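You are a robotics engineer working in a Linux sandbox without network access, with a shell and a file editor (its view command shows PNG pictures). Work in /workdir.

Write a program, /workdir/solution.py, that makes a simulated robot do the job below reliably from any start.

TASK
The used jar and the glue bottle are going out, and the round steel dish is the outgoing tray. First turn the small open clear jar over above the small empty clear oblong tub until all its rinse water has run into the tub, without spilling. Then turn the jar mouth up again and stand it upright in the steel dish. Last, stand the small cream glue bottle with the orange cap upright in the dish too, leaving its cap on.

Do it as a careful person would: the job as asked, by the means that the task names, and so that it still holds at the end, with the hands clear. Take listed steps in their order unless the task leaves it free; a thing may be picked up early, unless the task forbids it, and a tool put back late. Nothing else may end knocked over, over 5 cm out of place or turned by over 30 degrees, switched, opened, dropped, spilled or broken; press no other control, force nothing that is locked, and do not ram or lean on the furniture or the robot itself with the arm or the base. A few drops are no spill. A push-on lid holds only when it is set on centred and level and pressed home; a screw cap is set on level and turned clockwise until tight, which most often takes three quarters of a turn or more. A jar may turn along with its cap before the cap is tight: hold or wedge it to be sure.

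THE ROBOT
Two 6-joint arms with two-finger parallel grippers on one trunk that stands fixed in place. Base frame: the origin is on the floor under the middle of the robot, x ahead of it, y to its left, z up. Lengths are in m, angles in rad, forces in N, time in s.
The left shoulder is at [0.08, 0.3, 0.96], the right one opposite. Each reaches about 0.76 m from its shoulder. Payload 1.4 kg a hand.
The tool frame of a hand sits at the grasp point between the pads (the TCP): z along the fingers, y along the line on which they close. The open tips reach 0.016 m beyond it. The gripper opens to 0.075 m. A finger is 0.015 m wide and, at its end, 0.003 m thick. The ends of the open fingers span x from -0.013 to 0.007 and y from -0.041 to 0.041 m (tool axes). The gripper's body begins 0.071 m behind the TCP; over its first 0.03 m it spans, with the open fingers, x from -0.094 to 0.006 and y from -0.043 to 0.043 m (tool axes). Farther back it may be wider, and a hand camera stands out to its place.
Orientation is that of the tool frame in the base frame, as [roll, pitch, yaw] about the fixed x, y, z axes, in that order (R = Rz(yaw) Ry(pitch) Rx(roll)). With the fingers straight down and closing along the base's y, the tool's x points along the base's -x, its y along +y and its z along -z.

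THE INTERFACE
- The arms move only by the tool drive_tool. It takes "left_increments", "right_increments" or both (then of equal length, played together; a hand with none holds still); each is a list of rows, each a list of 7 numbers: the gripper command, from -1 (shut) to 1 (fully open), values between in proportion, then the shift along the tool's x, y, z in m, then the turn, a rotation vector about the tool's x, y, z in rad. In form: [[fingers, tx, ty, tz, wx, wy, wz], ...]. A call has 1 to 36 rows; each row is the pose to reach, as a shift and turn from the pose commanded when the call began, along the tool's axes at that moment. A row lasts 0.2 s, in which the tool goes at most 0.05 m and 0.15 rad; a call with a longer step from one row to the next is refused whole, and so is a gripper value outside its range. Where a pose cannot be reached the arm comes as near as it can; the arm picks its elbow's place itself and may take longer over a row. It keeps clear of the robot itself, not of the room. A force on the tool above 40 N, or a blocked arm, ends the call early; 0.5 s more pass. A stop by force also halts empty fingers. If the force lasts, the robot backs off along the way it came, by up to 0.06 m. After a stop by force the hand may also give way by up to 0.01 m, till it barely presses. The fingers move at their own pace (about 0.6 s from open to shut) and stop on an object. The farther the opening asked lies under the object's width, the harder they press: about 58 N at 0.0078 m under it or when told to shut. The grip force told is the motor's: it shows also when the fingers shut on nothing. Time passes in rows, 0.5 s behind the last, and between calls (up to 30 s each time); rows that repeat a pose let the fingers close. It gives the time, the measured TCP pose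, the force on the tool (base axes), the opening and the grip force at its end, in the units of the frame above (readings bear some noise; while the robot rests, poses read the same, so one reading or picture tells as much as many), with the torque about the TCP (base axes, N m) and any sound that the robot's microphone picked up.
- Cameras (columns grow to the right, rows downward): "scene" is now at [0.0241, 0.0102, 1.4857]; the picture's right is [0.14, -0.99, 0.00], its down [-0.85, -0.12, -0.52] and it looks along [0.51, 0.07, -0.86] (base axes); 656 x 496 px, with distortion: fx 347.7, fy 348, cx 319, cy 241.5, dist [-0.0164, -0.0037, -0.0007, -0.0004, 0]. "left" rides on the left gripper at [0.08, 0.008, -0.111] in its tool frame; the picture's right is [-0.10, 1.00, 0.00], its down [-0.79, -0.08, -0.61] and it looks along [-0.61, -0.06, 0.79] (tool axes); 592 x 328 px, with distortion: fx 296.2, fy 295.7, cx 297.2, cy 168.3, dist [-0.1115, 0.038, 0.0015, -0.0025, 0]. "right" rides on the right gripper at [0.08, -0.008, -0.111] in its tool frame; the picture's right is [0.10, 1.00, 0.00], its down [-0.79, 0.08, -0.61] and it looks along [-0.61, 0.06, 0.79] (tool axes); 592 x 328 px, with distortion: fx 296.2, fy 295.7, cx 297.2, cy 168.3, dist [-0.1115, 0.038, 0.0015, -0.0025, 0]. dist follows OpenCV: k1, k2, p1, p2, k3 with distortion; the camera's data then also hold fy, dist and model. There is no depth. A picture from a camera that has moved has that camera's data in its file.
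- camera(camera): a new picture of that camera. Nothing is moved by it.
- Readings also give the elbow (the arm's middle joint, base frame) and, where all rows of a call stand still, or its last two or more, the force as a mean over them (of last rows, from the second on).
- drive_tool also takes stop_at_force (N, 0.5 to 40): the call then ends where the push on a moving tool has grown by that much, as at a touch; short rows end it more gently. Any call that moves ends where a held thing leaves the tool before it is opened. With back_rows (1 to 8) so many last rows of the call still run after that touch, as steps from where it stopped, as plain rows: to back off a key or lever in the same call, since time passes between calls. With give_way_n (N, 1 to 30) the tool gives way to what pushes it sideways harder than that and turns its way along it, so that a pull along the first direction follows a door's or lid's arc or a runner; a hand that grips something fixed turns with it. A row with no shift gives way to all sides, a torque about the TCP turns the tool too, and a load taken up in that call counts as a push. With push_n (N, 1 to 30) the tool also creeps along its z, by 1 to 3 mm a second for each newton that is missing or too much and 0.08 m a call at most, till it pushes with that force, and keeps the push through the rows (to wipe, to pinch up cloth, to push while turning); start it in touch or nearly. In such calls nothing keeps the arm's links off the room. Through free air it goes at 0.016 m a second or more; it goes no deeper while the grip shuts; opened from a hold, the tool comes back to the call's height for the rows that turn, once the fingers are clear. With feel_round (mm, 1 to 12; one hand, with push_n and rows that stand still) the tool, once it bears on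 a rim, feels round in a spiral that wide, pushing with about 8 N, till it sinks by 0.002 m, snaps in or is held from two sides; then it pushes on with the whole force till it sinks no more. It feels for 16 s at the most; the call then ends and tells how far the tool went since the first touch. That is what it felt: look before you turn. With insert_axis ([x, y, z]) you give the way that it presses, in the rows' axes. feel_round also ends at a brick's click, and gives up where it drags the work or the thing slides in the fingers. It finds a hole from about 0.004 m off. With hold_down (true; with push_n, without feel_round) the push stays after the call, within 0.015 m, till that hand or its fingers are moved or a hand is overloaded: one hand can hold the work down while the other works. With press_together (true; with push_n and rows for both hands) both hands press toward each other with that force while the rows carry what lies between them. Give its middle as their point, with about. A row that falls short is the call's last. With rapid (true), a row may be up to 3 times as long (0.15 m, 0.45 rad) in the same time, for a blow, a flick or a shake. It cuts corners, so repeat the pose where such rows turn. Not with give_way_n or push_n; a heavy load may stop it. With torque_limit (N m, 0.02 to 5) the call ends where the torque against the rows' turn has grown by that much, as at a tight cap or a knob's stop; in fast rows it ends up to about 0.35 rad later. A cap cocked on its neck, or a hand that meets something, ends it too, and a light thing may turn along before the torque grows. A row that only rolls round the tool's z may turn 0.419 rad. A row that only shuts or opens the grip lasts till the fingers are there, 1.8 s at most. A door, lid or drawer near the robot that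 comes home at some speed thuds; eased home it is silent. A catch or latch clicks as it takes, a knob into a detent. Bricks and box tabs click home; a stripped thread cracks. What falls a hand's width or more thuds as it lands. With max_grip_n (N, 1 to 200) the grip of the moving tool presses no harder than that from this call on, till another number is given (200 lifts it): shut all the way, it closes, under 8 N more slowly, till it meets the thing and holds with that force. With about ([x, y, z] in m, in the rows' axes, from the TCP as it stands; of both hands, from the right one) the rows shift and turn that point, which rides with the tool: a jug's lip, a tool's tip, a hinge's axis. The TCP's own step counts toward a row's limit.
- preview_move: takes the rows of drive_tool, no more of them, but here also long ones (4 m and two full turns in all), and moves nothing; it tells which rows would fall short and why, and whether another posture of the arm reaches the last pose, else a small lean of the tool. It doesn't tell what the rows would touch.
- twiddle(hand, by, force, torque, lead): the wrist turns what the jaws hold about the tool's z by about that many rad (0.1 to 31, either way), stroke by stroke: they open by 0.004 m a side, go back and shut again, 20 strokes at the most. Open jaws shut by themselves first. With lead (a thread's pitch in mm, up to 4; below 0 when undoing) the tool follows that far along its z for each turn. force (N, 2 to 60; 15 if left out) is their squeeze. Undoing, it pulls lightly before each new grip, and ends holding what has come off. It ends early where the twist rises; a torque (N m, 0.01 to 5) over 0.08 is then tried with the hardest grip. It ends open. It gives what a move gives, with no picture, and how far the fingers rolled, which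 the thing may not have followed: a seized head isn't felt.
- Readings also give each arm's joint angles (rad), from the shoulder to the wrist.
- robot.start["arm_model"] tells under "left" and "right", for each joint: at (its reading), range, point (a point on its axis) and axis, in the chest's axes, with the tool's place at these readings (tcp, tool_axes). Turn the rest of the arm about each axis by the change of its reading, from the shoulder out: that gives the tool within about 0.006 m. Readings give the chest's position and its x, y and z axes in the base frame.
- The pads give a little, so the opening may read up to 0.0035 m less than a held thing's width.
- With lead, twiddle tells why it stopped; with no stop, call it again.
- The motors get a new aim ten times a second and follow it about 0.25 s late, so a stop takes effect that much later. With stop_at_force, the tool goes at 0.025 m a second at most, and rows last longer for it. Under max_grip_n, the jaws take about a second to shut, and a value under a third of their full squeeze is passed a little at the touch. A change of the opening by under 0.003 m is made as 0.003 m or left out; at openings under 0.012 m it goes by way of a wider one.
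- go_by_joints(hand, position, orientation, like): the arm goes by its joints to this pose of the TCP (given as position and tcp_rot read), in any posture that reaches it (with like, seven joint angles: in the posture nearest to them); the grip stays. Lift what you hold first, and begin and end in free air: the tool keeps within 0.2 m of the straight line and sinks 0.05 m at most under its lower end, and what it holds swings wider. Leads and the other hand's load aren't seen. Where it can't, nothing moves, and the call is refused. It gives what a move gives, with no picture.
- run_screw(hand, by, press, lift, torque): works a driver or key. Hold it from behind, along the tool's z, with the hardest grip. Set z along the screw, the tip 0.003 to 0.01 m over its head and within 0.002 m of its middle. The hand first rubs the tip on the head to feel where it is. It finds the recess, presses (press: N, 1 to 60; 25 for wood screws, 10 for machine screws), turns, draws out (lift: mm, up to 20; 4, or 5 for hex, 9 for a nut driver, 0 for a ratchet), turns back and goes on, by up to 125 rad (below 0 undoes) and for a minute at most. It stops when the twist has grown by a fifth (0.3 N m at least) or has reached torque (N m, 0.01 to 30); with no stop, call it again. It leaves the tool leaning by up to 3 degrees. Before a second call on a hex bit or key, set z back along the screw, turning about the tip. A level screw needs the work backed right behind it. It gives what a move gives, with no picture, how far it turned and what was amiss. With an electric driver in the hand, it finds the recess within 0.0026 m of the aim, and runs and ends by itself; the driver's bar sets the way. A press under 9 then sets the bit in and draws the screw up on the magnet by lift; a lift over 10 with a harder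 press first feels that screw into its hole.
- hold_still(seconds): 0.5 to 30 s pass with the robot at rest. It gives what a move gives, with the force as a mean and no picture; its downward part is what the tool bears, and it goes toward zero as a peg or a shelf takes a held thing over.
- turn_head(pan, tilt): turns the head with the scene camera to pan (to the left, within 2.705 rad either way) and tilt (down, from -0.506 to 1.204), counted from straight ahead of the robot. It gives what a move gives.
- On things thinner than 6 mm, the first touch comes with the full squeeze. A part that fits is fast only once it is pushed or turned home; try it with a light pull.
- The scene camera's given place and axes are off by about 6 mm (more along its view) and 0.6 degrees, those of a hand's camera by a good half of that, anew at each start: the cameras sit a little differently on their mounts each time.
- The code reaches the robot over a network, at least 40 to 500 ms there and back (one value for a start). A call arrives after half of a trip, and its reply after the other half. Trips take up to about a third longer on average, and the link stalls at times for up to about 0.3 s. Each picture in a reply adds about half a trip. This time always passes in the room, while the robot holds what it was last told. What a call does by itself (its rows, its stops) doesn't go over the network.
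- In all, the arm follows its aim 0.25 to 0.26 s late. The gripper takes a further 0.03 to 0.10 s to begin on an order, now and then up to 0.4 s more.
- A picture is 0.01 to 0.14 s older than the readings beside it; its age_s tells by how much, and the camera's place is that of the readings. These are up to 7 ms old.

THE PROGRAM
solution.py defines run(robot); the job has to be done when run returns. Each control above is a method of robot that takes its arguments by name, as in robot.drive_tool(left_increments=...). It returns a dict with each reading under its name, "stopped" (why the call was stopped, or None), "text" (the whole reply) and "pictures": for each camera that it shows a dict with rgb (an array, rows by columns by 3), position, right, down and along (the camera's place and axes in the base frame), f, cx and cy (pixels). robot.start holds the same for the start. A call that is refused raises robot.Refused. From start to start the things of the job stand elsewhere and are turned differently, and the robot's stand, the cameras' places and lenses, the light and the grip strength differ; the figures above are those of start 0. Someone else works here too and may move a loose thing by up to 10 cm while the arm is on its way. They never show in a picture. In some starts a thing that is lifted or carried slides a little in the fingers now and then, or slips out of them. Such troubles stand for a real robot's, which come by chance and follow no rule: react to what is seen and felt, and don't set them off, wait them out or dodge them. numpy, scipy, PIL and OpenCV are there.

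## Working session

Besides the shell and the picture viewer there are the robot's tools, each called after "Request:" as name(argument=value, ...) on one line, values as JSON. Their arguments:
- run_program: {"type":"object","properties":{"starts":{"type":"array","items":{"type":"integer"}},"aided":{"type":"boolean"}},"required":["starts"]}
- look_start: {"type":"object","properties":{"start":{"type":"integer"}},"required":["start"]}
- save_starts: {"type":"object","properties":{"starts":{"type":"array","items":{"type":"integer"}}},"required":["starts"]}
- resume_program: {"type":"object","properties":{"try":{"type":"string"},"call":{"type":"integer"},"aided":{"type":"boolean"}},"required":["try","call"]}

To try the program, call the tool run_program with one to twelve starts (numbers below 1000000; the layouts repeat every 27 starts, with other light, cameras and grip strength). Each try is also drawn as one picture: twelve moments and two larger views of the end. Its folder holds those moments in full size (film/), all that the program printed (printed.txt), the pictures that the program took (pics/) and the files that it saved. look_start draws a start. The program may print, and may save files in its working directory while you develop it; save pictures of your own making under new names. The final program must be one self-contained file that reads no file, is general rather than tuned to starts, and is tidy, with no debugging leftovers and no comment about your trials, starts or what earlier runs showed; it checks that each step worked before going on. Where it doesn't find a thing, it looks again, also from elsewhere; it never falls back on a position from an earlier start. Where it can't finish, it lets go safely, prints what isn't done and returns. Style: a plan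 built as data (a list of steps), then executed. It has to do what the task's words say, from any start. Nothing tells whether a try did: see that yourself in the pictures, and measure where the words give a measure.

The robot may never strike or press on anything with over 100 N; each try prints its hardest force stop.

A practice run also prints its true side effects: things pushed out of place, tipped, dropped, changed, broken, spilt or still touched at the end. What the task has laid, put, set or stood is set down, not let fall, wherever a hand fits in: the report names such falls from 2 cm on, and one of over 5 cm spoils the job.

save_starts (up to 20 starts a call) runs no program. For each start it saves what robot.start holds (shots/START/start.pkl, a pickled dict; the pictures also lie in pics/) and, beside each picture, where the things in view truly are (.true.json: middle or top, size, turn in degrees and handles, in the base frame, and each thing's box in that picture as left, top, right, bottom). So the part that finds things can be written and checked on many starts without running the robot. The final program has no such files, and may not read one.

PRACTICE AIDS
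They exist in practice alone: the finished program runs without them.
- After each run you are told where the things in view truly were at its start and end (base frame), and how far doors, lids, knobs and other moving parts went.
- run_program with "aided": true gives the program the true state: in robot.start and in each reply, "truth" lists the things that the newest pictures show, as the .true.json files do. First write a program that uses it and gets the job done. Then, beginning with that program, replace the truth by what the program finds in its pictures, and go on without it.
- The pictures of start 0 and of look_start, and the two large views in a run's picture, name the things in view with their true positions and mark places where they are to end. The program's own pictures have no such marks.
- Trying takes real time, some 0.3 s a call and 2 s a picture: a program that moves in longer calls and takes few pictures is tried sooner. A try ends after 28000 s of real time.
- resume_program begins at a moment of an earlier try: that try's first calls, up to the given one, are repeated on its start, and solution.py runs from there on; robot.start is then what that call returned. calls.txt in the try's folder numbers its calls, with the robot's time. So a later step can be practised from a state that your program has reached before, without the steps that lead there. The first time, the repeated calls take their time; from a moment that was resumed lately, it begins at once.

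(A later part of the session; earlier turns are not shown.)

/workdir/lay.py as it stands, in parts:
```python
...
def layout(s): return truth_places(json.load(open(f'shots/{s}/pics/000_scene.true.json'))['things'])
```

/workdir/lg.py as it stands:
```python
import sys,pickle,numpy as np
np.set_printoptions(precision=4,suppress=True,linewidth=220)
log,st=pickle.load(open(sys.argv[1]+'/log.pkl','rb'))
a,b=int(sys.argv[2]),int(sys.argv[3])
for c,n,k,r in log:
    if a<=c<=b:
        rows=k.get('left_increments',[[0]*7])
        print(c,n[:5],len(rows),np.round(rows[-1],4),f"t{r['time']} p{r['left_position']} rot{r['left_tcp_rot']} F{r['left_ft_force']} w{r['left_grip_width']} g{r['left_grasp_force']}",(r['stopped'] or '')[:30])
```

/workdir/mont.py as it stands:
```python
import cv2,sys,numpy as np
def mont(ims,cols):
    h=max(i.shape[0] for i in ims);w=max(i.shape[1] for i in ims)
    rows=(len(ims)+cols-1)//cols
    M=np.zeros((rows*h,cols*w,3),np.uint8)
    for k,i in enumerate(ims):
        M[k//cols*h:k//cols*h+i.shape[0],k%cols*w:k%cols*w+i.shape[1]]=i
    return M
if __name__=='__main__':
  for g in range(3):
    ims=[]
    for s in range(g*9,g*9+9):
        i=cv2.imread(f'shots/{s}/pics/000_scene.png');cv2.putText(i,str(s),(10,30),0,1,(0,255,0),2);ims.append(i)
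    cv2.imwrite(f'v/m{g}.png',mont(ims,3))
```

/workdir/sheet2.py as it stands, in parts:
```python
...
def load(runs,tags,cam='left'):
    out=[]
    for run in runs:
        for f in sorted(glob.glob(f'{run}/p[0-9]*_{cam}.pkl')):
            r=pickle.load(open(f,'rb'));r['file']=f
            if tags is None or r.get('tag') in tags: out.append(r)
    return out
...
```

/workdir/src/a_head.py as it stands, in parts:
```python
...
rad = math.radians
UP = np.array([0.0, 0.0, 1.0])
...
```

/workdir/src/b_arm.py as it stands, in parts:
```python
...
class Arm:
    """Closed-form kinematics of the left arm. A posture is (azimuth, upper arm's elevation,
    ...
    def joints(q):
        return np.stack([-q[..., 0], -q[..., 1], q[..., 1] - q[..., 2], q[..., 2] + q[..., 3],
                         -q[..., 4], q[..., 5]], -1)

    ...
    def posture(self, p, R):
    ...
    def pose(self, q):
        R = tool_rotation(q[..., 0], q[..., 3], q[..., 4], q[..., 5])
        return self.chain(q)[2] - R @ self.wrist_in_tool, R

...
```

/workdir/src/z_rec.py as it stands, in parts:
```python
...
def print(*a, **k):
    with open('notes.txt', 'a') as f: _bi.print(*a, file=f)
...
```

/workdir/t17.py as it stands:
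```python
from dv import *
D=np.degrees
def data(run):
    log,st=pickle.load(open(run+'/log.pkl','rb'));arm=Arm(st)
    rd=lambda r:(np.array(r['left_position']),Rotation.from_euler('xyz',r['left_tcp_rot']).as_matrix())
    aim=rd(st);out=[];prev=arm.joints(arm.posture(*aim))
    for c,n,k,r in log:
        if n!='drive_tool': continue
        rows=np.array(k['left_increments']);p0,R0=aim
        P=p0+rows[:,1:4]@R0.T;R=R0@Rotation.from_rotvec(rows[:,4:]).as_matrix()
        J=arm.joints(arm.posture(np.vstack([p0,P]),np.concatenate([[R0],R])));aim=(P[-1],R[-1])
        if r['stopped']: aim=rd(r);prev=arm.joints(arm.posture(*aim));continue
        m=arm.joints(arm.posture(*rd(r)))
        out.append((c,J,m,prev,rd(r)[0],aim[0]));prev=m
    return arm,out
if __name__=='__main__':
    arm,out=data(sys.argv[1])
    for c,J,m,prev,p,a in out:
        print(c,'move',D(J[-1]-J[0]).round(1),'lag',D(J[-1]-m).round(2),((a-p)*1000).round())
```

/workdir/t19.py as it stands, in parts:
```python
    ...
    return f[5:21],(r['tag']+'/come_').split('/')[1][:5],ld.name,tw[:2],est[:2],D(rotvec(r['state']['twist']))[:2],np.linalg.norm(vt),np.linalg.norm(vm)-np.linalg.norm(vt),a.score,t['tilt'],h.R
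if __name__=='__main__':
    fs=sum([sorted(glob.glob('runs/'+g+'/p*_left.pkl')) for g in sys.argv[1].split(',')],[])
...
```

```bash
cd /workdir && cat runs/015_start8/notes.txt | cut -c1-200 | head -30; cat t2.py lay.py pr.py sd.py sm.py
```

```text
    2 p001 survey [0.83 0.46 0.44 0.42 0.44] {'dish': [-5, 15], 'jar': [-6, 17], 'bottle': [-8, 16], 'tub': [-7, 20]}
  grasp jar 120 az 85
    5 p002 survey [0.46 0.43 0.41 0.44] {'dish': [-5, 15], 'jar': [-6, 17], 'bottle': [-8, 16], 'tub': [-7, 20]}
    6 p003 take:jar/sight:jar                           jar sc 0.37 d [  7 -17  -1] rel [   9  -44 -135] tw [-2.5  0.4] true-app [-1  0] lag [1 0 0]
    8 p004 take:jar/come_down:jar                       jar sc 0.45 d [-1 -5 -3] rel [  -2   -4 -140] tw [-2.5  0.4] true-app [-1  5] lag [ 0 -2 -3]
   11 p005 take:jar/come_down:jar                       jar sc 0.44 d [-1  1  1] rel [  1   3 -76] tw [-2.5  0.4] true-app [1 4] lag [-2 -2 -5]
   15 p006 take:jar/come_down:jar                       jar sc 0.35 d [1 2 2] rel [  2   5 -30] tw [-2.5  0.4] true-app [0 2] lag [-1  0 -1]
   18 p007    load sc 0.38 grip [-5  0 30] pitch 119 side 1 wet True 0.29 w 0.061
   20 p008 survey [0.43 0.53 0.41] {'dish': [-7, 21], 'bottle': [-7, 16], 'tub': [-7, 20]}
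   21 p009    load sc 0.29 grip [-5  0 31] pitch 120 side 1 wet False 0.09 w 0.061
   21 p009 pour/sight:tub                               tub sc 0.43 d [ 14 -37  13] rel [ -13  -12 -216] tw [0.8 0.2] true-app [-6 17] lag [ 3 -4  1]
Trouble while trying to empty the jar into the tub: no free way for the arm
   24 p010 survey [0.46 0.41 0.43] {'dish': [-6, 15], 'bottle': [-8, 16], 'tub': [-7, 20]}
   26 p011 survey [0.43 0.52] {'dish': [-5, 15], 'bottle': [-7, 16], 'tub': [-7, 20]}
   27 p012    load sc 0.28 grip [-5  0 32] pitch 120 side 1 wet False 0.08 w 0.061
   27 p012 pour/sight:tub                               tub sc 0.29 d [  6 -42  16] rel [  40  -46 -139] tw [1.  0.7] true-app [ 1 22] lag [ 4 -4 14]
Trouble while trying to empty the jar into the tub: no free way for the arm
   31 p013 survey [0.46 0.4  0.43] {'dish': [-5, 15], 'bottle': [-8, 15], 'tub': [-7, 20]}
   33 p014 survey [0.43 0.54 0.42] {'dish': [-7, 21], 'bottle': [-7, 16], 'tub': [-7, 20]}
   34 p015    load sc 0.28 grip [-5  0 29] pitch 119 side 1 wet False 0.05 w 0.061
   34 p015 pour/sight:tub                               tub sc 0.43 d [ 14 -37  14] rel [ -13  -12 -213] tw [0.9 0.1] true-app [-7 17] lag [ 3 -5  3]
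Trouble while trying to empty the jar into the tub: no free way for the arm
   37 p016 survey [0.46 0.41 0.43] {'dish': [-5, 15], 'bottle': [-8, 16], 'tub': [-8, 20]}
   39 p017 survey [0.43 0.53 0.41] {'dish': [-7, 20], 'bottle': [-7, 16], 'tub': [-7, 20]}
   40 p018    load sc 0.29 grip [-5  0 31] pitch 120 side 1 wet False 0.08 w 0.061
   40 p018 pour/sight:tub                               tub sc 0.42 d [ 15 -35  12] rel [ -12   -8 -213] tw [1.2 0.1] true-app [-8 15] lag [ 3 -3  4]
Trouble while trying to empty the jar into the tub: no free way for the arm
   43 p019 survey [0.46 0.4  0.43] {'dish': [-5, 15], 'bottle': [-8, 15], 'tub': [-8, 20]}
  release at 0 lag [ 0  0 -3]
Not done: empty the jar into the tub; stand the jar in the dish; take the glue bottle; stand the glue bottle in the dish; draw the hand back
exec(''.join(open(f'src/{f}.py').read() for f in ['a_head','b_arm','c_see','e_plan']))
import pickle,glob,time,sys
from lay import *
np.set_printoptions(precision=3,suppress=True,linewidth=220)
st=pickle.load(open('shots/4/start.pkl','rb'));arm=Arm(st)
D=np.degrees
def az(R): return D(math.atan2(-R[0,1],R[1,1]))
def one(s):
    t0=time.time();P=layout(s);o=f'{s:2d}';K=KINDS['jar'];pj=K.pitches[0];bl=obstacles(P,['jar'])
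    m,R=best_stance(arm,P['jar'][:3]+UP*K.grip_height,pj,.075,bl);o+=f' pick {m:.4f} {az(R):4.0f}'
    for slide,rot in ((0,0),(.02,0),(0,6),(0,-6)):
      L=Load('jar',R.T@(-UP*(K.grip_height+slide)),turn(1,rad(rot))@R.T@UP);B=np.vstack([hand_balls(.063),L.balls()])
      try:
        p,Rs=pour_path(arm,P['tub'],L,B,bl);t=np.arccos((Rs@L.axis)[:,2]);lipz=(p+Rs@(L.foot+.088*L.axis))[:,2]-NECK_RADIUS*np.sin(t)-.801
        o+=f' | t0 {D(t[0]):.0f} {np.interp(90,D(t),lipz):.3f} {np.interp(115,D(t),lipz):.3f} {np.interp(130,D(t),lipz):.3f} {lipz[-1]:.3f}'
        if slide==0 and rot==0:
            Rv=pour_rotations(arm,P['tub'],0,rad(50),0)[0]
            V=vantages(arm,p[0]+.03*UP,Rv,B,bl);v=V[np.linalg.norm(V-p[0]-.03*UP,axis=1).argmin()]
            q=route(arm,(P['jar'][:3]+UP*(K.grip_height+.13),R),(v,Rv),B,bl)
            o+=f' nv {len(V)} {v-p[0]} maxtilt {D(np.arccos((arm.pose(q)[1]@L.axis)[:,2]).max()):.0f}'
      except Trouble as e: o+=f' | {e}'
    return o
from multiprocessing import Pool
for o in Pool(2).map(one,range(27)): print(o)
import json,numpy as np,math
def truth_places(things):
    t={x['name']:x for x in things};P={}
    if 'clear tool box' in t: P['table']=np.r_[np.array(t['clear tool box']['centre'][:2])+[0.312-.498,0.273+.232],0.74,0]
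    for k,n in [('jar','silica gel jar'),('bottle','small glue bottle'),('tub','dry box'),('dish','nut dish')]:
        if n in t:
            x=t[n];P[k]=np.r_[x.get('centre',x.get('top'))[:2],x.get('foot_top_z',[.74])[0],math.radians(x['yaw'])]
    return P
def layout(s): return truth_places(json.load(open(f'shots/{s}/pics/000_scene.true.json'))['things'])
"""true place of the jar's lip over the tub, before and at the end of the pour; tub twist estimates"""
from dv import *
D=np.degrees
np.set_printoptions(precision=0)
ALL=[]
for run in sum([sorted(glob.glob('runs/'+g)) for g in sys.argv[1].split(',')],[]):
    log,st=pickle.load(open(run+'/log.pkl','rb'));o=run[5:].ljust(15);tub=None
    for i,(c,n,k,r) in enumerate(log):
        T={t['name']:t for t in r.get('truth',[])};tub=T.get('dry box',tub)
        if 'silica gel jar' in T and T['silica gel jar']['tilt']>125 and log[i-1][3]['truth'] and len(k.get('left_increments',[]))>25:
            for c2,n2,k2,r2 in log[i-1:i+1]:
                t=[x for x in r2['truth'] if x['name']=='silica gel jar']
                if not t: continue
                t=t[0];R=Rotation.from_euler('xyz',r2['left_tcp_rot']).as_matrix();ax=R@(.5,0,-.866)
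                lip=t['centre']+.044*ax+NECK_RADIUS*unit(ax*ax[2]-UP)-np.r_[tub['centre'][:2],.801]
                o+=f" | tilt {t['tilt']:3d} ({D(np.arccos(ax[2])):3.0f}) lip xyz {str(lip*1000):17s} across {(lip@turn(2,rad(tub['yaw'])))[1]*1000:4.0f} kin {str((t['centre']-(r2['left_position']+R@(.003,0,0)+.01*ax))*1000):17s}"
    print(o)
"""true state of the things around each release"""
import sys,pickle,glob,numpy as np
from t17 import data
np.set_printoptions(precision=1,suppress=True,linewidth=220)
N={'silica gel jar':'jar','small glue bottle':'bottle'}
for run in sum([sorted(glob.glob('runs/'+g)) for g in sys.argv[1].split(',')],[]):
    log,st=pickle.load(open(run+'/log.pkl','rb'));lag={c:(a-p)*1000 for c,J,m,prev,p,a in data(run)[1]}
    for i,(c,n,k,r) in enumerate(log):
        if n=='drive_tool' and k['left_increments'][0][0]>0 and i and log[i-1][3]['left_grip_width']<.07 and log[i-1][3]['left_grasp_force']>10:
            name='jar' if log[i-1][3]['left_grip_width']>.045 else 'bottle';o=[]
            for c2,n2,k2,r2 in log[i-9:i+2]:
                t=[x for x in r2.get('truth',[]) if N.get(x['name'])==name]
                if t and c2 in lag: o.append(f"{'|' if c2==c else ''}{(t[0]['centre'][2]-(.798 if name=='jar' else .809))*1000:.0f}/{t[0]['tilt']}/{lag[c2][2]:.0f}")
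            print(run[5:],name,c,' '.join(o))
"""short summary of recorded runs"""
import sys,glob,re,numpy as np
for run in sum([sorted(glob.glob('runs/'+g)) for g in sys.argv[1].split(',')],[]):
    L=open(run+'/notes.txt').read().split('\n');sc={};grips=[]
    for l in L:
        m=re.search(r'p\d+ (\S+) +(\w+) sc ([-\d.]+)',l)
        if m: sc.setdefault(('c-' if 'confirm' in m[1] and m[2]!='dish' else '')+m[2],[]).append(float(m[3]))
        m=re.search(r'load sc ([-\d.]+) grip \[ *(-?\d+) +(-?\d+) +(-?\d+)\] pitch (\d+).* w ([\d.]+)',l)
        if m: k='L'+('j' if float(m[6])>.045 else 'b');sc.setdefault(k,[]).append(float(m[1]));grips.append(int(m[4]))
    print('==',run[5:],' '.join(f'{k} {min(v):.2f}' for k,v in sc.items()),'|',' '.join(l.split('grasp ')[1] for l in L if l.startswith('  grasp ')),'| grips',*grips)
    for l in L:
        if re.search(r'\*|Trouble|NONE|Not done|cpu',l): print('   ',l.strip()[:150])
```

```bash
cd /workdir && export OMP_NUM_THREADS=1 OPENBLAS_NUM_THREADS=1 && cat > t20.py <<'E'
from dv import *
D=np.degrees
E=[]
for run in sorted(glob.glob('runs/01[345]_*')):
    log,st=pickle.load(open(run+'/log.pkl','rb'));arm=Arm(st)
    m=st['arm_model']['left'];live=[0,1,3,4,5,6];rg=np.array(m['range'])[live]
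    e=[]
    for c,n,k,r in log:
        p,R=np.array(r['left_position']),Rotation.from_euler('xyz',r['left_tcp_rot']).as_matrix()
        J=arm.joints(arm.posture(p,R))-arm.high+rg[:,1]
        e.append(J-np.array(r['left_joint angles'])[live])
    e=D(np.array(e));print(run[5:],e.mean(0).round(2),e.std(0).round(2),np.abs(e).max(0).round(1))
print(D(arm.low),D(arm.high))
from lay import layout
for s in range(27):
    P=layout(s);b=arm.base[:2]
    print(s,*(f"{k} {np.linalg.norm(P[k][:2]-b):.3f}" for k in ('jar','bottle','dish','tub')),P['tub'][:2],round(D(P['tub'][3]-math.atan2(*(P['tub'][:2]-b)[::-1])))%180)
E
python3 t20.py; python3 - <<'E'
import sys;sys.argv=['x']
from t17 import *
for run,cs in (('015_start5',(34,35,96,97)),('014_start0',(89,)),('015_start21',(50,))):
    arm,out=data('runs/'+run)
    for c,J,m,prev,p,a in out:
        if c in cs: print(run,c,D(arm.high[3]-J[:,3]).round(1),D(arm.high[3]-m[3]).round(1))
E
```

```text
013_start2 [-0.01  0.01 -0.02  0.05 -0.01 -0.  ] [0.03 0.07 0.11 0.09 0.05 0.05] [0.1 0.2 0.4 0.3 0.2 0.1]
014_start0 [-0.    0.05 -0.1   0.1   0.   -0.  ] [0.04 0.08 0.14 0.1  0.06 0.05] [0.1 0.3 0.6 0.4 0.2 0.1]
014_start10 [-0.    0.   -0.01  0.01  0.    0.01] [0.04 0.05 0.07 0.08 0.04 0.06] [0.1 0.1 0.2 0.2 0.1 0.2]
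014_start14 [-0.01  0.01 -0.04 -0.02  0.   -0.01] [0.03 0.06 0.11 0.09 0.04 0.05] [0.1 0.2 0.3 0.2 0.1 0.1]
014_start16 [ 0.02  0.01 -0.02  0.04  0.    0.02] [0.04 0.05 0.08 0.09 0.05 0.06] [0.1 0.1 0.2 0.2 0.1 0.2]
014_start6 [-0.01  0.01 -0.01  0.04 -0.   -0.01] [0.04 0.07 0.1  0.08 0.05 0.05] [0.1 0.3 0.4 0.3 0.1 0.1]
014_start7 [ 0.02  0.04 -0.07  0.05  0.01  0.03] [0.04 0.05 0.07 0.06 0.05 0.06] [0.1 0.1 0.3 0.2 0.1 0.1]
015_start1 [ 0.01 -0.01  0.   -0.04  0.01 -0.  ] [0.04 0.06 0.1  0.09 0.05 0.06] [0.1 0.1 0.3 0.3 0.1 0.1]
015_start12 [-0.02 -0.01  0.01 -0.02 -0.01 -0.01] [0.04 0.05 0.07 0.08 0.05 0.05] [0.1 0.2 0.2 0.2 0.1 0.1]
015_start13 [-0.    0.04 -0.07  0.08 -0.01  0.02] [0.04 0.08 0.15 0.11 0.05 0.06] [0.1 0.3 0.6 0.4 0.1 0.1]
015_start17 [-0.02  0.08 -0.17  0.06  0.01  0.  ] [0.03 0.12 0.23 0.16 0.05 0.04] [0.1 0.3 0.7 0.4 0.1 0.1]
015_start21 [ 0.01 -0.04  0.06 -0.    0.   -0.01] [0.04 0.06 0.11 0.09 0.05 0.05] [0.1 0.2 0.3 0.2 0.1 0.1]
015_start3 [ 0.   -0.02  0.01 -0.05  0.    0.01] [0.04 0.05 0.09 0.09 0.04 0.05] [0.1 0.2 0.2 0.2 0.1 0.1]
015_start5 [-0.04  0.01 -0.05  0.09 -0.   -0.02] [0.04 0.07 0.09 0.09 0.05 0.06] [0.1 0.2 0.3 0.4 0.1 0.2]
015_start8 [ 0.02 -0.05  0.07 -0.06 -0.    0.03] [0.03 0.07 0.12 0.1  0.03 0.06] [0.1 0.2 0.4 0.2 0.1 0.1]
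[-148.    -177.999   12.     -74.223  -88.    -118.   ] [173.     28.001 161.241 101.777  88.    118.   ]
0 jar 0.469 bottle 0.356 dish 0.534 tub 0.694 [ 0.67  -0.032] 90
1 jar 0.439 bottle 0.344 dish 0.479 tub 0.631 [0.622 0.012] 20
2 jar 0.525 bottle 0.407 dish 0.468 tub 0.653 [ 0.615 -0.045] 102
3 jar 0.475 bottle 0.387 dish 0.445 tub 0.645 [ 0.627 -0.008] 105
4 jar 0.501 bottle 0.337 dish 0.414 tub 0.633 [ 0.613 -0.008] 27
5 jar 0.381 bottle 0.333 dish 0.437 tub 0.596 [0.603 0.055] 167
6 jar 0.515 bottle 0.387 dish 0.492 tub 0.673 [ 0.605 -0.095] 17
7 jar 0.345 bottle 0.244 dish 0.418 tub 0.570 [ 0.544 -0.001] 95
8 jar 0.450 bottle 0.426 dish 0.478 tub 0.627 [ 0.568 -0.068] 104
9 jar 0.430 bottle 0.266 dish 0.460 tub 0.591 [0.574 0.009] 27
10 jar 0.456 bottle 0.372 dish 0.405 tub 0.566 [ 0.538 -0.003] 96
11 jar 0.409 bottle 0.305 dish 0.443 tub 0.628 [ 0.606 -0.011] 63
12 jar 0.505 bottle 0.321 dish 0.373 tub 0.584 [ 0.558 -0.005] 123
13 jar 0.553 bottle 0.378 dish 0.517 tub 0.694 [ 0.667 -0.037] 171
14 jar 0.542 bottle 0.318 dish 0.481 tub 0.636 [ 0.59  -0.052] 134
15 jar 0.492 bottle 0.271 dish 0.481 tub 0.620 [ 0.597 -0.01 ] 124
16 jar 0.384 bottle 0.479 dish 0.445 tub 0.571 [ 0.527 -0.028] 127
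17 jar 0.544 bottle 0.348 dish 0.487 tub 0.654 [ 0.615 -0.046] 21
18 jar 0.537 bottle 0.381 dish 0.481 tub 0.634 [ 0.606 -0.023] 132
19 jar 0.356 bottle 0.290 dish 0.399 tub 0.595 [ 0.567 -0.011] 44
20 jar 0.451 bottle 0.424 dish 0.488 tub 0.627 [ 0.596 -0.025] 93
21 jar 0.474 bottle 0.370 dish 0.453 tub 0.611 [ 0.582 -0.018] 147
22 jar 0.534 bottle 0.405 dish 0.544 tub 0.684 [ 0.646 -0.053] 119
23 jar 0.426 bottle 0.352 dish 0.456 tub 0.617 [ 0.565 -0.055] 127
24 jar 0.508 bottle 0.400 dish 0.440 tub 0.610 [ 0.564 -0.043] 110
25 jar 0.414 bottle 0.262 dish 0.496 tub 0.630 [ 0.584 -0.05 ] 115
26 jar 0.388 bottle 0.276 dish 0.455 tub 0.586 [0.582 0.033] 141
015_start5 35 [-1.8 -2.6 -4.4 -6.3 -7.2] 8.5
015_start5 96 [-11.1 -11.8 -13.1 -14.4 -15.1] 7.1
015_start5 97 [-15.1 -16.3 -18.9 -20.5] 6.6
014_start0 89 [20.8 19.7 17.4 14.9 12.2  9.2  5.8  1.7 -4.4 -8.5] -0.9
015_start21 50 [16.8 15.8 13.8 11.6  9.4  6.9  4.4  1.6 -1.3 -2.9] -0.0
```

```bash
cd /workdir && export OMP_NUM_THREADS=1 OPENBLAS_NUM_THREADS=1 && python3 - <<'E'
import sys;sys.argv=['x']
from t17 import *
np.set_printoptions(precision=1)
arm,out=data('runs/015_start5')
for c,J,m,prev,p,a in out:
    if 27<=c<=44 or 90<=c<=100: print(c,'cmd0',D(J[0]),'cmd',D(J[-1]),'lag',D(J[-1]-m),'p',p*1000,'lag',(a-p)*1000)
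E
python3 lg.py runs/015_start5 29 44 | cut -c1-220
```

```text
27 cmd0 [ 15.7 -34.4  38.7  45.9  -4.7  99.4] cmd [ -9.3 -67.3  92.9  61.6 -31.3  85.1] lag [-0.3 -0.9  0.6 -0.  -0.7 -0.3] p [432.2 234.8 896.9] lag [-1.9  0.4  4.2]
29 cmd0 [ -9.3 -67.3  92.9  61.6 -31.3  85.1] cmd [ 18.7 -52.9  72.4  92.9 -31.9  58.3] lag [ 0.3  0.5  0.4 -0.3 -0.2 -0.1] p [328.   84.7 918. ] lag [-2.4 -1.3 -3.6]
32 cmd0 [ 18.7 -52.9  72.4  92.9 -31.9  58.3] cmd [ 27.4 -32.9  41.3  98.3 -34.7  67.7] lag [ 0.3  0.3  0.3  5.8 -0.8  0.3] p [394.1 -13.2 886.8] lag [-19.1   5.4   5. ]
33 cmd0 [ 27.4 -32.9  41.3  98.3 -34.7  67.7] cmd [ 27.4 -33.3  42.2 103.5 -35.3  68. ] lag [ 0.2 -0.2 -1.4 10.2 -0.9 -0. ] p [382.3  -9.3 878.8] lag [-23.5   8.8  20.8]
35 cmd0 [ 27.4 -33.3  42.2 103.5 -35.3  68. ] cmd [ 27.3 -32.9  36.5 108.9 -35.3  68. ] lag [ 0.1  0.8 -7.4 15.7 -0.8 -0.1] p [382.4  -9.6 882.8] lag [-20.4   7.9  39.2]
36 cmd0 [ 27.3 -32.9  36.5 108.9 -35.3  68. ] cmd [ -9.5 -68.8  86.3  77.1 -26.9  85.1] lag [ 0.2 -1.3 -4.2  5.6  0.7  0.7] p [407.4 241.5 904.8] lag [ 2.6  1.2 23.7]
38 cmd0 [ -9.5 -68.8  86.3  77.1 -26.9  85.1] cmd [ 13.9 -38.7  51.6 101.8 -34.3  70.4] lag [ 0.6  1.3 -6.2  7.7 -0.3 -0.2] p [398.8  89.  882.8] lag [-0.9 -4.8 21.3]
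41 cmd0 [ 13.9 -38.7  51.6 101.8 -34.3  70.4] cmd [ 25.9 -42.   53.6  87.1 -38.7  83.4] lag [ 0.2 -0.5 -5.2  6.1 -0.8 -0.1] p [386.3  -8.5 883.8] lag [ 1.4 -4.3 28. ]
43 cmd0 [ 25.9 -42.   53.6  87.1 -38.7  83.4] cmd [ 25.9 -43.   49.9  91.9 -38.7  83.3] lag [ 0.2  0.1 -7.   7.2 -0.9 -0. ] p [385.   -7.9 904.3] lag [ 3.  -4.6 31.5]
44 cmd0 [ 25.9 -43.   49.9  91.9 -38.7  83.3] cmd [ -8.8 -68.4  88.6  67.6 -31.8  85.6] lag [ 0.3 -1.  -5.2  6.8  0.9  0.3] p [428.3 230.5 901.2] lag [ 4.4  0.4 24.9]
91 cmd0 [ 21.7 -80.6  87.3  79.9   0.3 101.1] cmd [ 30.6 -68.8  66.3  94.   -1.6  75.4] lag [ 0.1  2.9 -8.8  7.6 -0.5 -1. ] p [334.   85.2 955.7] lag [ 3.4 -4.  22.5]
94 cmd0 [ 30.6 -68.8  66.3  94.   -1.6  75.4] cmd [ 32.3 -34.8  14.5 111.5  -1.2  76.4] lag [  0.3   7.7 -18.5  17.8  -0.3  -0.1] p [440.4   8.6 939.6] lag [-18.1   7.8  19.1]
95 cmd0 [ 32.3 -34.8  14.5 111.5  -1.2  76.4] cmd [ 32.4 -37.7  21.5 112.9  -1.   77. ] lag [  0.2   5.5 -16.3  18.2  -0.2  -0.1] p [421.9  17.8 924.4] lag [-20.7  11.   30.8]
96 cmd0 [ 32.4 -37.7  21.5 112.9  -1.   77. ] cmd [ 32.3 -36.8  17.  116.8  -0.8  77.1] lag [  0.1   6.7 -21.1  22.2   0.    0.1] p [421.3  18.5 925.3] lag [-22.6  13.6  41.4]
97 cmd0 [ 32.3 -36.8  17.  116.8  -0.8  77.1] cmd [ 32.2 -34.2   9.5 122.2  -0.6  77.2] lag [  0.   10.7 -29.6  27.1   0.3  -0.1] p [417.5  20.9 932. ] lag [-20.7  13.7  45.3]
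99 cmd0 [ 32.2 -34.2   9.5 122.2  -0.6  77.2] cmd [ 32.6 -39.5  32.  105.5  -0.5  77.5] lag [  0.    4.6 -14.8  13.3   0.3  -0.4] p [399.6  29.5 893.9] lag [-0.4  1.  30.7]
100 cmd0 [ 32.6 -39.5  32.  105.5  -0.5  77.5] cmd [ 32.5 -39.1  34.   97.9  -0.4  77.2] lag [ -0.1   4.1 -14.   13.1  -0.   -0.5] p [420.3  16.7 879.4] lag [-0.6  1.6 30.1]
29 drive 12 [-1.      0.1339  0.1162  0.0524 -0.6244  0.1253  0.6405] t63.6 p[0.328, 0.0847, 0.918] rot[3.063, -0.656, -2.307] F[3.3, 0.4, 0.5] w0.0607 g37.6 
32 drive 11 [-1.      0.0132 -0.1009  0.0303  0.0046 -0.0035  0.0106] t68.2 p[0.3941, -0.0132, 0.8868] rot[-3.086, -0.614, -2.401] F[-10.1, 3.0, -2.5] w0.0607 g37.1 
33 drive 4 [-1.      0.0092  0.017  -0.0014 -0.0726  0.0408 -0.0641] t69.9 p[0.3823, -0.0093, 0.8788] rot[3.12, -0.642, -2.346] F[3.1, -1.2, -4.5] w0.0607 g37.6 
34 hold_ 1 [0 0 0 0 0 0 0] t71.2 p[0.3822, -0.0093, 0.8788] rot[3.12, -0.642, -2.346] F[1.7, -1.3, -4.1] w0.0607 g37.1 
35 drive 4 [-1.      0.0136  0.0004 -0.0181  0.      0.      0.    ] t72.5 p[0.3824, -0.0096, 0.8828] rot[3.13, -0.641, -2.351] F[-0.1, -1.1, -3.9] w0.0607 g37.2 
36 drive 11 [-1.     -0.167   0.1395 -0.1214  0.5753 -0.1265 -0.6719] t75.5 p[0.4074, 0.2415, 0.9048] rot[3.103, -0.487, -1.471] F[3.3, 1.0, -0.4] w0.0607 g37.1 
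38 drive 8 [-1.      0.1278  0.0253  0.0943 -0.4863  0.1288  0.4177] t79.7 p[0.3988, 0.089, 0.8828] rot[2.911, -0.66, -1.943] F[-1.1, 0.9, -0.9] w0.0607 g37.2 
41 drive 11 [-1.      0.0788 -0.0376  0.044   0.1035 -0.0082  0.0995] t84.7 p[0.3863, -0.0085, 0.8838] rot[3.046, -0.669, -2.049] F[4.8, -1.1, -1.1] w0.0607 g36.8 
42 hold_ 1 [0 0 0 0 0 0 0] t86.0 p[0.3862, -0.0085, 0.8838] rot[3.046, -0.669, -2.049] F[4.8, -0.9, -1.4] w0.0607 g36.8 
43 drive 4 [-1.      0.0149  0.0018 -0.0187  0.      0.      0.    ] t87.6 p[0.385, -0.0079, 0.9043] rot[3.045, -0.668, -2.051] F[0.8, 0.3, -2.5] w0.0607 g37.8 
44 drive 11 [-1.     -0.1897  0.0863 -0.1339  0.4914 -0.1302 -0.4244] t90.6 p[0.4283, 0.2305, 0.9012] rot[-3.033, -0.562, -1.539] F[7.1, 2.3, -1.1] w0.0607 g37.3 
```

View /workdir/runs/015_start5/film.png

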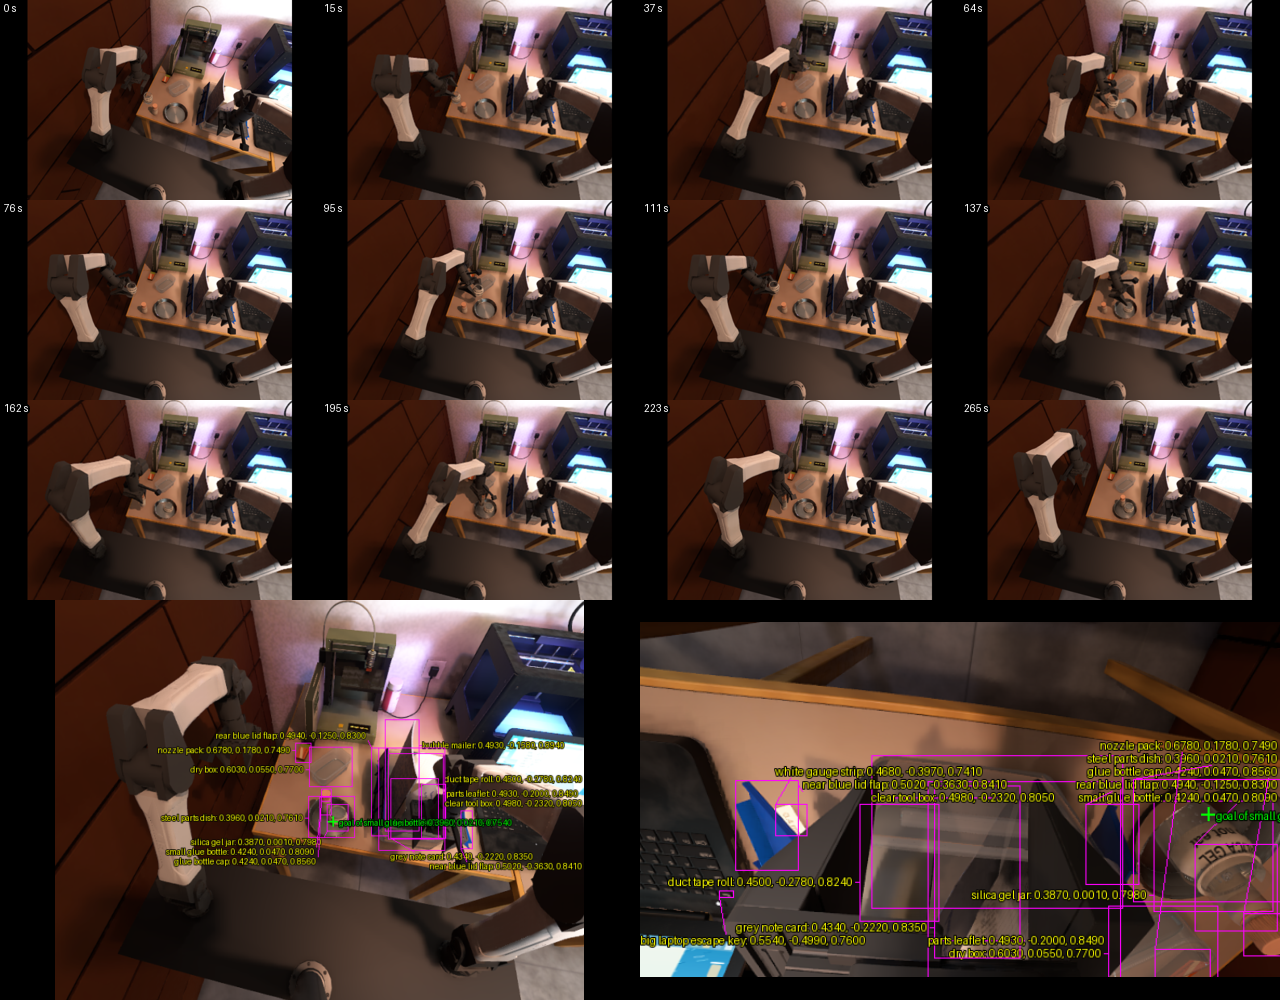

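```bash
cd /workdir && export OMP_NUM_THREADS=1 OPENBLAS_NUM_THREADS=1 && python3 - <<'E'
import sys;sys.argv=['x']
from t17 import *
np.set_printoptions(precision=1)
for run in sorted(glob.glob('runs/01[345]_*')):
    arm,out=data(run);log={c:r for c,n,k,r in pickle.load(open(run+'/log.pkl','rb'))[0]}
    for c,J,m,prev,p,a in out:
        if D(m[3])>91 and (run[-6:]=='start5' or D(m[3])>93 ): print(run[5:],c,'meas',D(m),'lag3',D(J[-1]-m)[3].round(1),log[c]['left_ft_force'],log[c]['left_wrist_torque'],p*1000)
E
ls runs/015_start5/film; cat runs/015_start5/calls.txt | sed -n 28,40p | cut -c1-100
```

```text
013_start2 81 meas [  48.   -53.2   47.7   93.4    2.2 -101.4] lag3 -0.2 [-3.9, 5.0, -2.9] [-0.05, -0.03, 0.07] [395.9   1.4 957.3]
013_start2 100 meas [  48.   -45.7   39.2   93.3    5.5 -102.2] lag3 0.3 [-1.3, -0.2, 0.6] [0.04, -0.02, 0.04] [423.2 -15.3 943.3]
014_start0 69 meas [ 21.  -30.2  25.9  93.5 -30.6  97.9] lag3 0.1 [-12.4, 5.0, -2.9] [-0.01, -0.03, -0.01] [490.8   3.8 917. ]
014_start0 89 meas [ 21.2 -23.4  13.1 102.6 -27.9  96.8] lag3 7.6 [-3.0, 1.3, -1.5] [0.1, -0.07, -0.01] [491.    8.1 909.2]
014_start14 91 meas [  49.3  -40.9   32.4   96.7   11.6 -100.6] lag3 -0.3 [-6.0, 7.9, -3.5] [-0.11, -0.03, 0.07] [432.9 -17.8 941.9]
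014_start16 64 meas [ 19.7 -40.4  37.8  93.2   3.2 105.1] lag3 -0.1 [-6.1, 2.9, -1.0] [-0.01, -0.03, -0.03] [502.7 106.7 900.3]
014_start16 75 meas [ 20.5 -39.4  33.6  98.1   5.3 105.5] lag3 0.2 [-0.2, -0.1, -2.5] [-0.03, -0.01, -0.02] [497.  107.9 909. ]
014_start16 77 meas [ 44.3 -49.1  45.8  94.6   0.1 104.6] lag3 0.6 [-1.0, 3.1, -3.1] [-0.05, -0.05, 0.08] [352.9 -44.9 933.7]
014_start16 80 meas [ 37.9 -49.1  45.8  95.5   0.8  98. ] lag3 0.5 [-1.4, 0.2, -2.2] [-0.04, -0.03, 0.01] [383.3  -4.1 933.3]
014_start16 81 meas [ 37.4 -48.8  44.5  96.    1.7  97.1] lag3 0.0 [-1.3, 1.6, -1.1] [0.0, 0.0, 0.06] [389.4   0.  936.4]
014_start16 82 meas [ 37.3 -48.5  44.8  95.6   1.7  97.1] lag3 -0.0 [1.6, -2.2, 1.1] [-0.02, 0.02, 0.02] [389.5  -0.1 932.5]
014_start16 99 meas [ 37.4 -48.2  47.6  95.    2.2  97.5] lag3 0.3 [3.9, -4.7, -1.5] [0.0, -0.03, -0.04] [383.4   6.1 918.2]
014_start6 54 meas [ 23.8 -29.6  30.9  93.7 -37.5  82.4] lag3 0.5 [-8.0, 2.1, -0.6] [-0.02, -0.04, 0.03] [444.6 -17.9 905.9]
014_start6 57 meas [ 23.7 -29.6  30.9  93.7 -37.5  82.4] lag3 0.5 [-7.3, 2.1, -0.3] [0.0, -0.04, 0.03] [445.  -17.7 906.2]
014_start6 82 meas [ 33.8 -40.8  31.5  98.1 -12.7  99.5] lag3 0.2 [-10.7, 5.8, -4.6] [0.0, -0.04, 0.04] [415.3 -33.6 946.7]
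014_start6 83 meas [ 33.3 -40.4  31.2  98.2 -13.1  98.6] lag3 0.1 [-1.3, 0.7, -0.6] [0.03, -0.01, 0.06] [417.3 -31.  945.6]
014_start6 96 meas [ 32.6 -37.7  26.8 101.1 -13.5  97.5] lag3 2.0 [-6.0, 4.8, -2.1] [-0.02, -0.05, -0.08] [421.7 -28.5 943.7]
015_start1 99 meas [ 29.4 -44.2  43.3  93.6  -3.7 104.5] lag3 0.4 [-0.1, 1.2, -2.6] [-0.06, -0.02, -0.03] [435.8  27.1 910.4]
015_start1 100 meas [ 36.9 -53.6  51.5  93.6  -3.8 112. ] lag3 0.1 [5.2, -2.5, 0.5] [-0.01, -0.08, -0.01] [380.1  -5.1 944.2]
015_start12 36 meas [ 54.1 -51.4  54.6  99.   28.8 -59. ] lag3 2.3 [-0.7, 1.7, -2.1] [-0.35, -0.15, 0.05] [369.8  65.2 960.2]
015_start13 72 meas [ 17.5 -28.8  24.5  93.8 -30.   92.5] lag3 -0.0 [4.3, -1.3, 0.8] [0.1, 0.03, 0.03] [506.3  31.8 909.9]
015_start13 75 meas [ 17.5 -28.8  24.6  93.8 -30.   92.6] lag3 -0.0 [-2.5, 0.5, -0.5] [0.07, 0.0, 0.04] [506.2  32.  909.6]
015_start13 92 meas [ 21.8 -36.   24.1  99.3 -20.2 102.5] lag3 0.1 [-8.4, 3.4, -2.5] [-0.03, -0.1, -0.02] [487.   23.4 952.2]
015_start13 112 meas [ 21.2 -37.6  25.4  97.8 -19.8 101.6] lag3 0.1 [-12.6, 4.1, -3.3] [0.02, -0.05, -0.05] [492.   28.5 959.6]
015_start21 34 meas [ 31.3 -42.3  56.   93.5 -28.4  57. ] lag3 -0.1 [-2.6, 0.7, 1.0] [0.06, 0.08, 0.03] [324.7   8.6 891.1]
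015_start21 37 meas [ 37.9 -33.7  36.7 100.2 -28.4  64.1] lag3 -0.2 [-7.6, 4.9, -0.8] [-0.04, -0.05, -0.06] [326.7 -52.5 901.5]
015_start21 50 meas [ 38.9 -31.5  34.4 101.8 -27.   66. ] lag3 2.9 [2.2, -1.4, -1.7] [-0.07, 0.01, 0.0] [323.4 -55.7 892.5]
015_start21 72 meas [ 40.1 -42.9  38.8  94.    0.4  70.5] lag3 4.2 [-6.1, 5.3, -3.5] [-0.01, 0.0, 0.07] [378.9 -21.1 916.8]
015_start21 73 meas [ 39.5 -41.1  36.4  95.5   0.6  69.5] lag3 4.0 [-4.8, 2.6, -1.9] [-0.03, 0.0, 0.06] [383.3 -18.1 914.2]
015_start21 91 meas [ 40.8 -38.8  35.4  95.6   2.8  70.8] lag3 4.7 [-0.3, 0.3, -2.1] [-0.06, 0.01, -0.03] [381.5 -22.1 898.8]
015_start5 29 meas [ 18.5 -53.3  72.   93.2 -31.7  58.5] lag3 -0.3 [3.3, 0.4, 0.5] [0.02, 0.08, 0.04] [328.   84.7 918. ]
015_start5 32 meas [ 27.1 -33.2  41.   92.5 -33.9  67.4] lag3 5.8 [-10.1, 3.0, -2.5] [-0.3, -0.71, -0.03] [394.1 -13.2 886.8]
015_start5 33 meas [ 27.2 -33.1  43.7  93.3 -34.4  68. ] lag3 10.2 [3.1, -1.2, -4.5] [-0.43, -0.86, -0.07] [382.3  -9.3 878.8]
015_start5 35 meas [ 27.2 -33.7  43.9  93.2 -34.5  68.1] lag3 15.7 [-0.1, -1.1, -3.9] [-0.45, -0.94, -0.05] [382.4  -9.6 882.8]
015_start5 38 meas [ 13.3 -40.   57.8  94.1 -34.   70.6] lag3 7.7 [-1.1, 0.9, -0.9] [0.05, -0.05, 0.01] [398.8  89.  882.8]
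015_start5 46 meas [ 14.2 -40.4  53.   91.4 -35.7  70.8] lag3 7.5 [-7.3, 0.4, -1.3] [0.05, -0.07, 0.02] [423.9  73.2 899.9]
015_start5 74 meas [ 14.5 -43.5  54.4  94.1 -34.2  71.1] lag3 7.1 [-6.3, 0.2, -0.5] [-0.07, -0.01, 0.02] [412.3  77.  915.6]
015_start5 77 meas [ 14.4 -43.6  54.7  93.8 -34.2  71.2] lag3 7.4 [-6.3, 0.2, 0.4] [-0.05, -0.04, 0.04] [412.5  77.1 915.6]
015_start5 94 meas [ 32.  -42.4  33.1  93.7  -0.9  76.5] lag3 17.8 [-9.3, 6.3, -6.0] [-0.37, -0.63, 0.0] [440.4   8.6 939.6]
015_start5 95 meas [ 32.3 -43.2  37.9  94.6  -0.9  77. ] lag3 18.2 [5.0, -2.1, -2.7] [-0.41, -0.65, -0.02] [421.9  17.8 924.4]
015_start5 96 meas [ 32.2 -43.5  38.1  94.6  -0.9  77. ] lag3 22.2 [3.4, -1.5, -1.3] [-0.43, -0.66, 0.0] [421.3  18.5 925.3]
015_start5 97 meas [ 32.2 -44.9  39.1  95.1  -0.9  77.3] lag3 27.1 [3.5, -2.8, -2.3] [-0.42, -0.64, -0.01] [417.5  20.9 932. ]
015_start5 99 meas [ 32.6 -44.1  46.8  92.2  -0.7  77.9] lag3 13.3 [0.7, 0.5, 0.8] [-0.02, 0.07, -0.02] [399.6  29.5 893.9]
015_start5 115 meas [ 30.4 -46.1  39.2  94.6  -1.2  76. ] lag3 22.5 [-3.5, 2.2, -3.8] [-0.1, -0.14, 0.0] [426.8  31.2 940.5]
015_start5 121 meas [ 32.3 -47.   40.2  94.9  -1.2  76.8] lag3 22.1 [-1.3, 0.9, -1.3] [-0.06, -0.04, 0.03] [414.   20.8 943.2]
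015_start5 122 meas [ 32.6 -46.6  41.5  94.8  -0.5  77.7] lag3 19.8 [-5.2, 4.6, -2.6] [-0.04, -0.07, -0.05] [410.5  23.1 934.5]
015_start5 124 meas [ 32.6 -40.8  32.7  93.5  -3.8  77.3] lag3 29.5 [-4.8, 2.7, -4.8] [-0.52, -0.83, 0.05] [434.7  -3.4 930.9]
015_start5 126 meas [ 32.6 -40.4  31.6  93.5  -3.9  77.4] lag3 30.2 [-2.9, 1.0, -5.0] [-0.55, -0.94, 0.0] [437.7  -5.6 933.1]
015_start5 131 meas [ 31.1 -44.8  38.   94.2  -1.4  75.6] lag3 26.2 [-10.1, 6.9, -5.0] [-0.15, -0.19, -0.05] [427.8  23.5 936.5]
015_start5 132 meas [ 31.2 -44.5  39.3  94.5  -1.2  76. ] lag3 21.8 [-5.4, 4.9, -3.0] [-0.2, -0.21, -0.05] [422.1  26.  928.6]
015_start5 133 meas [ 31.2 -44.6  39.4  94.6  -1.   76.4] lag3 22.5 [2.9, -1.4, -1.9] [-0.18, -0.2, -0.03] [422.2  26.8 928.4]
015_start5 134 meas [ 31.3 -44.9  39.7  94.6  -1.   76.4] lag3 23.5 [-5.1, 2.6, -4.1] [-0.21, -0.26, 0.08] [421.1  27.3 929.4]
015_start5 152 meas [ 31.3 -46.3  40.1  94.5  -0.7  76.5] lag3 19.0 [-4.0, 3.2, -2.3] [0.0, -0.09, -0.01] [420.8  27.6 938. ]
00_0s.png
01_15s.png
02_37s.png
03_64s.png
04_76s.png
05_95s.png
06_111s.png
07_137s.png
08_162s.png
09_195s.png
10_223s.png
11_265s.png
28 59.5 s camera
29 63.6 s drive_tool
30 64.0 s camera
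31 64.5 s camera
32 68.2 s drive_tool
33 69.9 s drive_tool
34 71.2 s hold_still
35 72.5 s drive_tool
36 75.5 s drive_tool
37 75.8 s camera
38 79.7 s drive_tool
39 80.0 s camera
40 80.8 s camera
```

```bash
cd /workdir && export OMP_NUM_THREADS=1 OPENBLAS_NUM_THREADS=1 && head -14 runs/015_start5/notes.txt | cut -c1-180; cat > t21.py <<'E'
"""fit joint offsets to the true centres and tilts of held things"""
from dv import *
from scipy.optimize import least_squares
D=np.degrees
N={'silica gel jar':'jar','small glue bottle':'bottle'}
def unjoint(J): 
    az=-J[...,0];up=-J[...,1];fo=up-J[...,2];return np.stack([az,up,fo,J[...,3]-fo,-J[...,4],J[...,5]],-1)
def gather(run):
    log,st=pickle.load(open(run+'/log.pkl','rb'));arm=Arm(st);rows=[];hold=0;was=False
    for c,n,k,r in log:
        w=r['left_grip_width'];held=r['left_grasp_force']>10 and .02<w<.068
        if held and not was: hold+=1
        was=held
        if not held: continue
        name='jar' if w>.045 else 'bottle'
        t=[x for x in r.get('truth',[]) if N.get(x['name'])==name]
        if t and n=='drive_tool':
            p,R=np.array(r['left_position']),Rotation.from_euler('xyz',r['left_tcp_rot']).as_matrix()
            rows.append((hold,c,arm.joints(arm.posture(p,R)),np.array(t[0]['centre']),t[0]['tilt'],name))
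    return arm,rows
def fit(arm,rows):
    holds=sorted({r[0] for r in rows});H=np.array([holds.index(r[0]) for r in rows]);J=np.array([r[2] for r in rows]);C=np.array([r[3] for r in rows]);T=np.radians([r[4] for r in rows])
    first=[list(H).index(h) for h in range(len(holds))]
    def model(x):
        p,R=arm.pose(unjoint(J+x[:6]));inh=x[6:].reshape(-1,3)[H]
        ax=np.array([R[f].T@UP for f in first])[H]
        return p+(R@inh[...,None])[...,0],np.arccos(np.clip((R@ax[...,None])[:,2,0],-1,1))
    def res(x):
        c,t=model(x);return np.r_[((c-C)/.002).ravel(),x[:6]/rad(4),x[6:].reshape(-1,3)[:,1]/.001,x[6:]/.03]
    s=least_squares(res,np.zeros(6+3*len(holds)),loss='soft_l1');c,t=model(s.x)
    return s.x,(c-C)*1000,D(t-T)
if __name__=='__main__':
  for run in sum([sorted(glob.glob('runs/'+g)) for g in sys.argv[1].split(',')],[]):
    arm,rows=gather(run)
    if len(rows)<8: continue
    x,e,dt=fit(arm,rows)
    print(run[5:].ljust(12),len(rows),'off',D(x[:6]).round(1),'pitchsum',D(x[1:4].sum()).round(1),'rms',e.std(0).round(1),'max',np.abs(e).max(0).round(0),'tilt',dt.std().round(1),(x[6:]*1000).round())
E
python3 t21.py '01[2345]_*'
```

```text
    2 p001 survey [0.78 0.43 0.42 0.45 0.55] {'dish': [6, 16], 'jar': [7, 9], 'bottle': [6, 9], 'tub': [6, 11]}
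  grasp jar 120 az 95
    5 p002 survey [0.45 0.45 0.55] {'dish': [5, 18], 'jar': [7, 9], 'bottle': [6, 9], 'tub': [7, 11]}
    6 p003 take:jar/sight:jar                           jar sc 0.38 d [-10  -6   6] rel [ -12   26 -132] tw [0.2 6. ] true-app [ 3 -2] lag [-1 -1 -4]
    9 p004 take:jar/come_down:jar                       jar sc 0.42 d [-1  2  1] rel [   1    4 -130] tw [0.2 6. ] true-app [ 4 -4] lag [ 3 -1  7]
   12 p005 take:jar/come_down:jar                       jar sc 0.40 d [ 0  0 -2] rel [ -1   3 -80] tw [0.2 6. ] true-app [ 4 -4] lag [-2 -1 -3]
   14 p006 take:jar/come_down:jar                       jar sc 0.37 d [-1 -3  2] rel [ -1   0 -32] tw [0.2 6. ] true-app [ 5 -1] lag [-1  0 -3]
   17 p007    load sc 0.44 grip [-1  0 32] pitch 122 side 1 wet True 0.41 w 0.0612
   19 p008 survey [0.44 0.4  0.44] {'dish': [6, 16], 'bottle': [6, 8], 'tub': [8, 11]}
   20 p009    load sc 0.37 grip [-3  2 34] pitch 123 side 4 wet True 0.19 w 0.0612
   20 p009 pour/sight:tub                               tub sc 0.39 d [  1 -22  20] rel [   6  -25 -175] tw [1.1 1. ] true-app [-7 11] lag [ 5 -3  5]
   22 p010 survey [0.45 0.45 0.5 ] {'dish': [6, 18], 'bottle': [6, 8], 'tub': [6, 11]}
   23 p011    load sc 0.37 grip [-3  2 35] pitch 123 side 4 wet True 0.18 w 0.0612
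   23 p011 pour                                         tub sc 0.35 d [ 3  3 -5] rel [ -44  -20 -160] tw [0. 0.] true-app [-10   7] lag [ 6 -1  4]
013_start2   44 off [-0.2  0.9 -0.8  1.2  0.3  1.1] pitchsum 1.3 rms [0.7 1.4 3.3] max [ 2.  4. 21.] tilt 0.5 [  4.   0. -11.   2.  -0.  22.]
014_start0   38 off [-0.2 -0.3  0.8 -0.5 -1.1 -1.2] pitchsum 0.0 rms [0.7 1.  0.6] max [2. 2. 2.] tilt 0.6 [  1.  -0. -11.  -8.   0.   0.]
014_start10  35 off [-0.2  0.1  0.2 -0.3 -0.7 -2. ] pitchsum 0.0 rms [0.8 0.8 0.8] max [3. 3. 3.] tilt 0.6 [-1.  0. -9. -5.  0.  2.]
014_start14  42 off [-0.6  1.4 -1.3  1.7 -0.4  1.9] pitchsum 1.8 rms [0.9 1.7 1.5] max [2. 7. 4.] tilt 2.3 [ 7. -0. -9.  3.  1. -6.  4. -0. -1.]
014_start16  39 off [-0.2  0.2  0.2 -0.1 -0.8 -0. ] pitchsum 0.3 rms [1.  0.8 1.1] max [3. 2. 4.] tilt 0.9 [ -1.  -0. -13.  -3.   0.   4.]
014_start6   33 off [-0.3  0.5 -0.4  0.6 -0.3 -0.8] pitchsum 0.7 rms [0.6 1.2 4.2] max [ 1.  4. 24.] tilt 4.0 [-0.  0. -7. -9. -0. 28.]
014_start7   42 off [-1.3  1.8 -2.   2.7 -1.9  0.7] pitchsum 2.6 rms [0.7 1.7 0.9] max [2. 5. 3.] tilt 0.4 [  1.  -0. -11.  -8.   0.   9.]
015_start1   44 off [ 0.6 -0.6  1.5 -1.9  1.3 -0.4] pitchsum -1.0 rms [1.5 1.3 1.9] max [6. 4. 8.] tilt 1.9 [-1. -0. -9. -7.  0. -1.]
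015_start12  36 off [-0.5  3.  -3.5  3.9  1.7  0.5] pitchsum 3.4 rms [2.9 2.  5.7] max [15.  8. 32.] tilt 2.0 [ 8.  1. -4. 12. -1. -5.]
015_start13  39 off [-0.   1.3 -2.   1.9  1.7  1.3] pitchsum 1.2 rms [0.8 1.1 5.9] max [ 2.  3. 36.] tilt 1.3 [  3.  -0. -17.  -1.  -0.  -8. -13.   0.  30.]
015_start17  9 off [ -1.3   7.2 -12.3  12.4  -0.2  -0.1] pitchsum 7.3 rms [2.3 2.5 8.6] max [ 4.  5. 21.] tilt 1.4 [10.  0. -8.]
015_start21  36 off [-0.1 -1.2  3.2 -3.4 -1.4 -1.4] pitchsum -1.4 rms [2.  1.7 3.8] max [ 6.  5. 11.] tilt 1.5 [-6. -0. -6. -1.  0. -4.]
015_start3   45 off [ 0.   1.4 -1.9  1.9  0.2 -2.8] pitchsum 1.5 rms [0.8 1.6 0.7] max [2. 4. 2.] tilt 0.5 [ 2.  0. -8. -3.  0. -0.]
015_start5   74 off [-1.7  3.5 -3.5  5.  -0.9  4.7] pitchsum 5.0 rms [1.4 4.4 3.6] max [ 7. 15.  9.] tilt 1.9 [  3.  -0.  -8. -11.  -0.   6.]
015_start8   27 off [ -2.4   0.9  -0.7   2.6 -11.1   0.9] pitchsum 2.8 rms [0.4 0.7 0.5] max [1. 2. 1.] tilt 0.5 [-13.  -0.  -2.]
```

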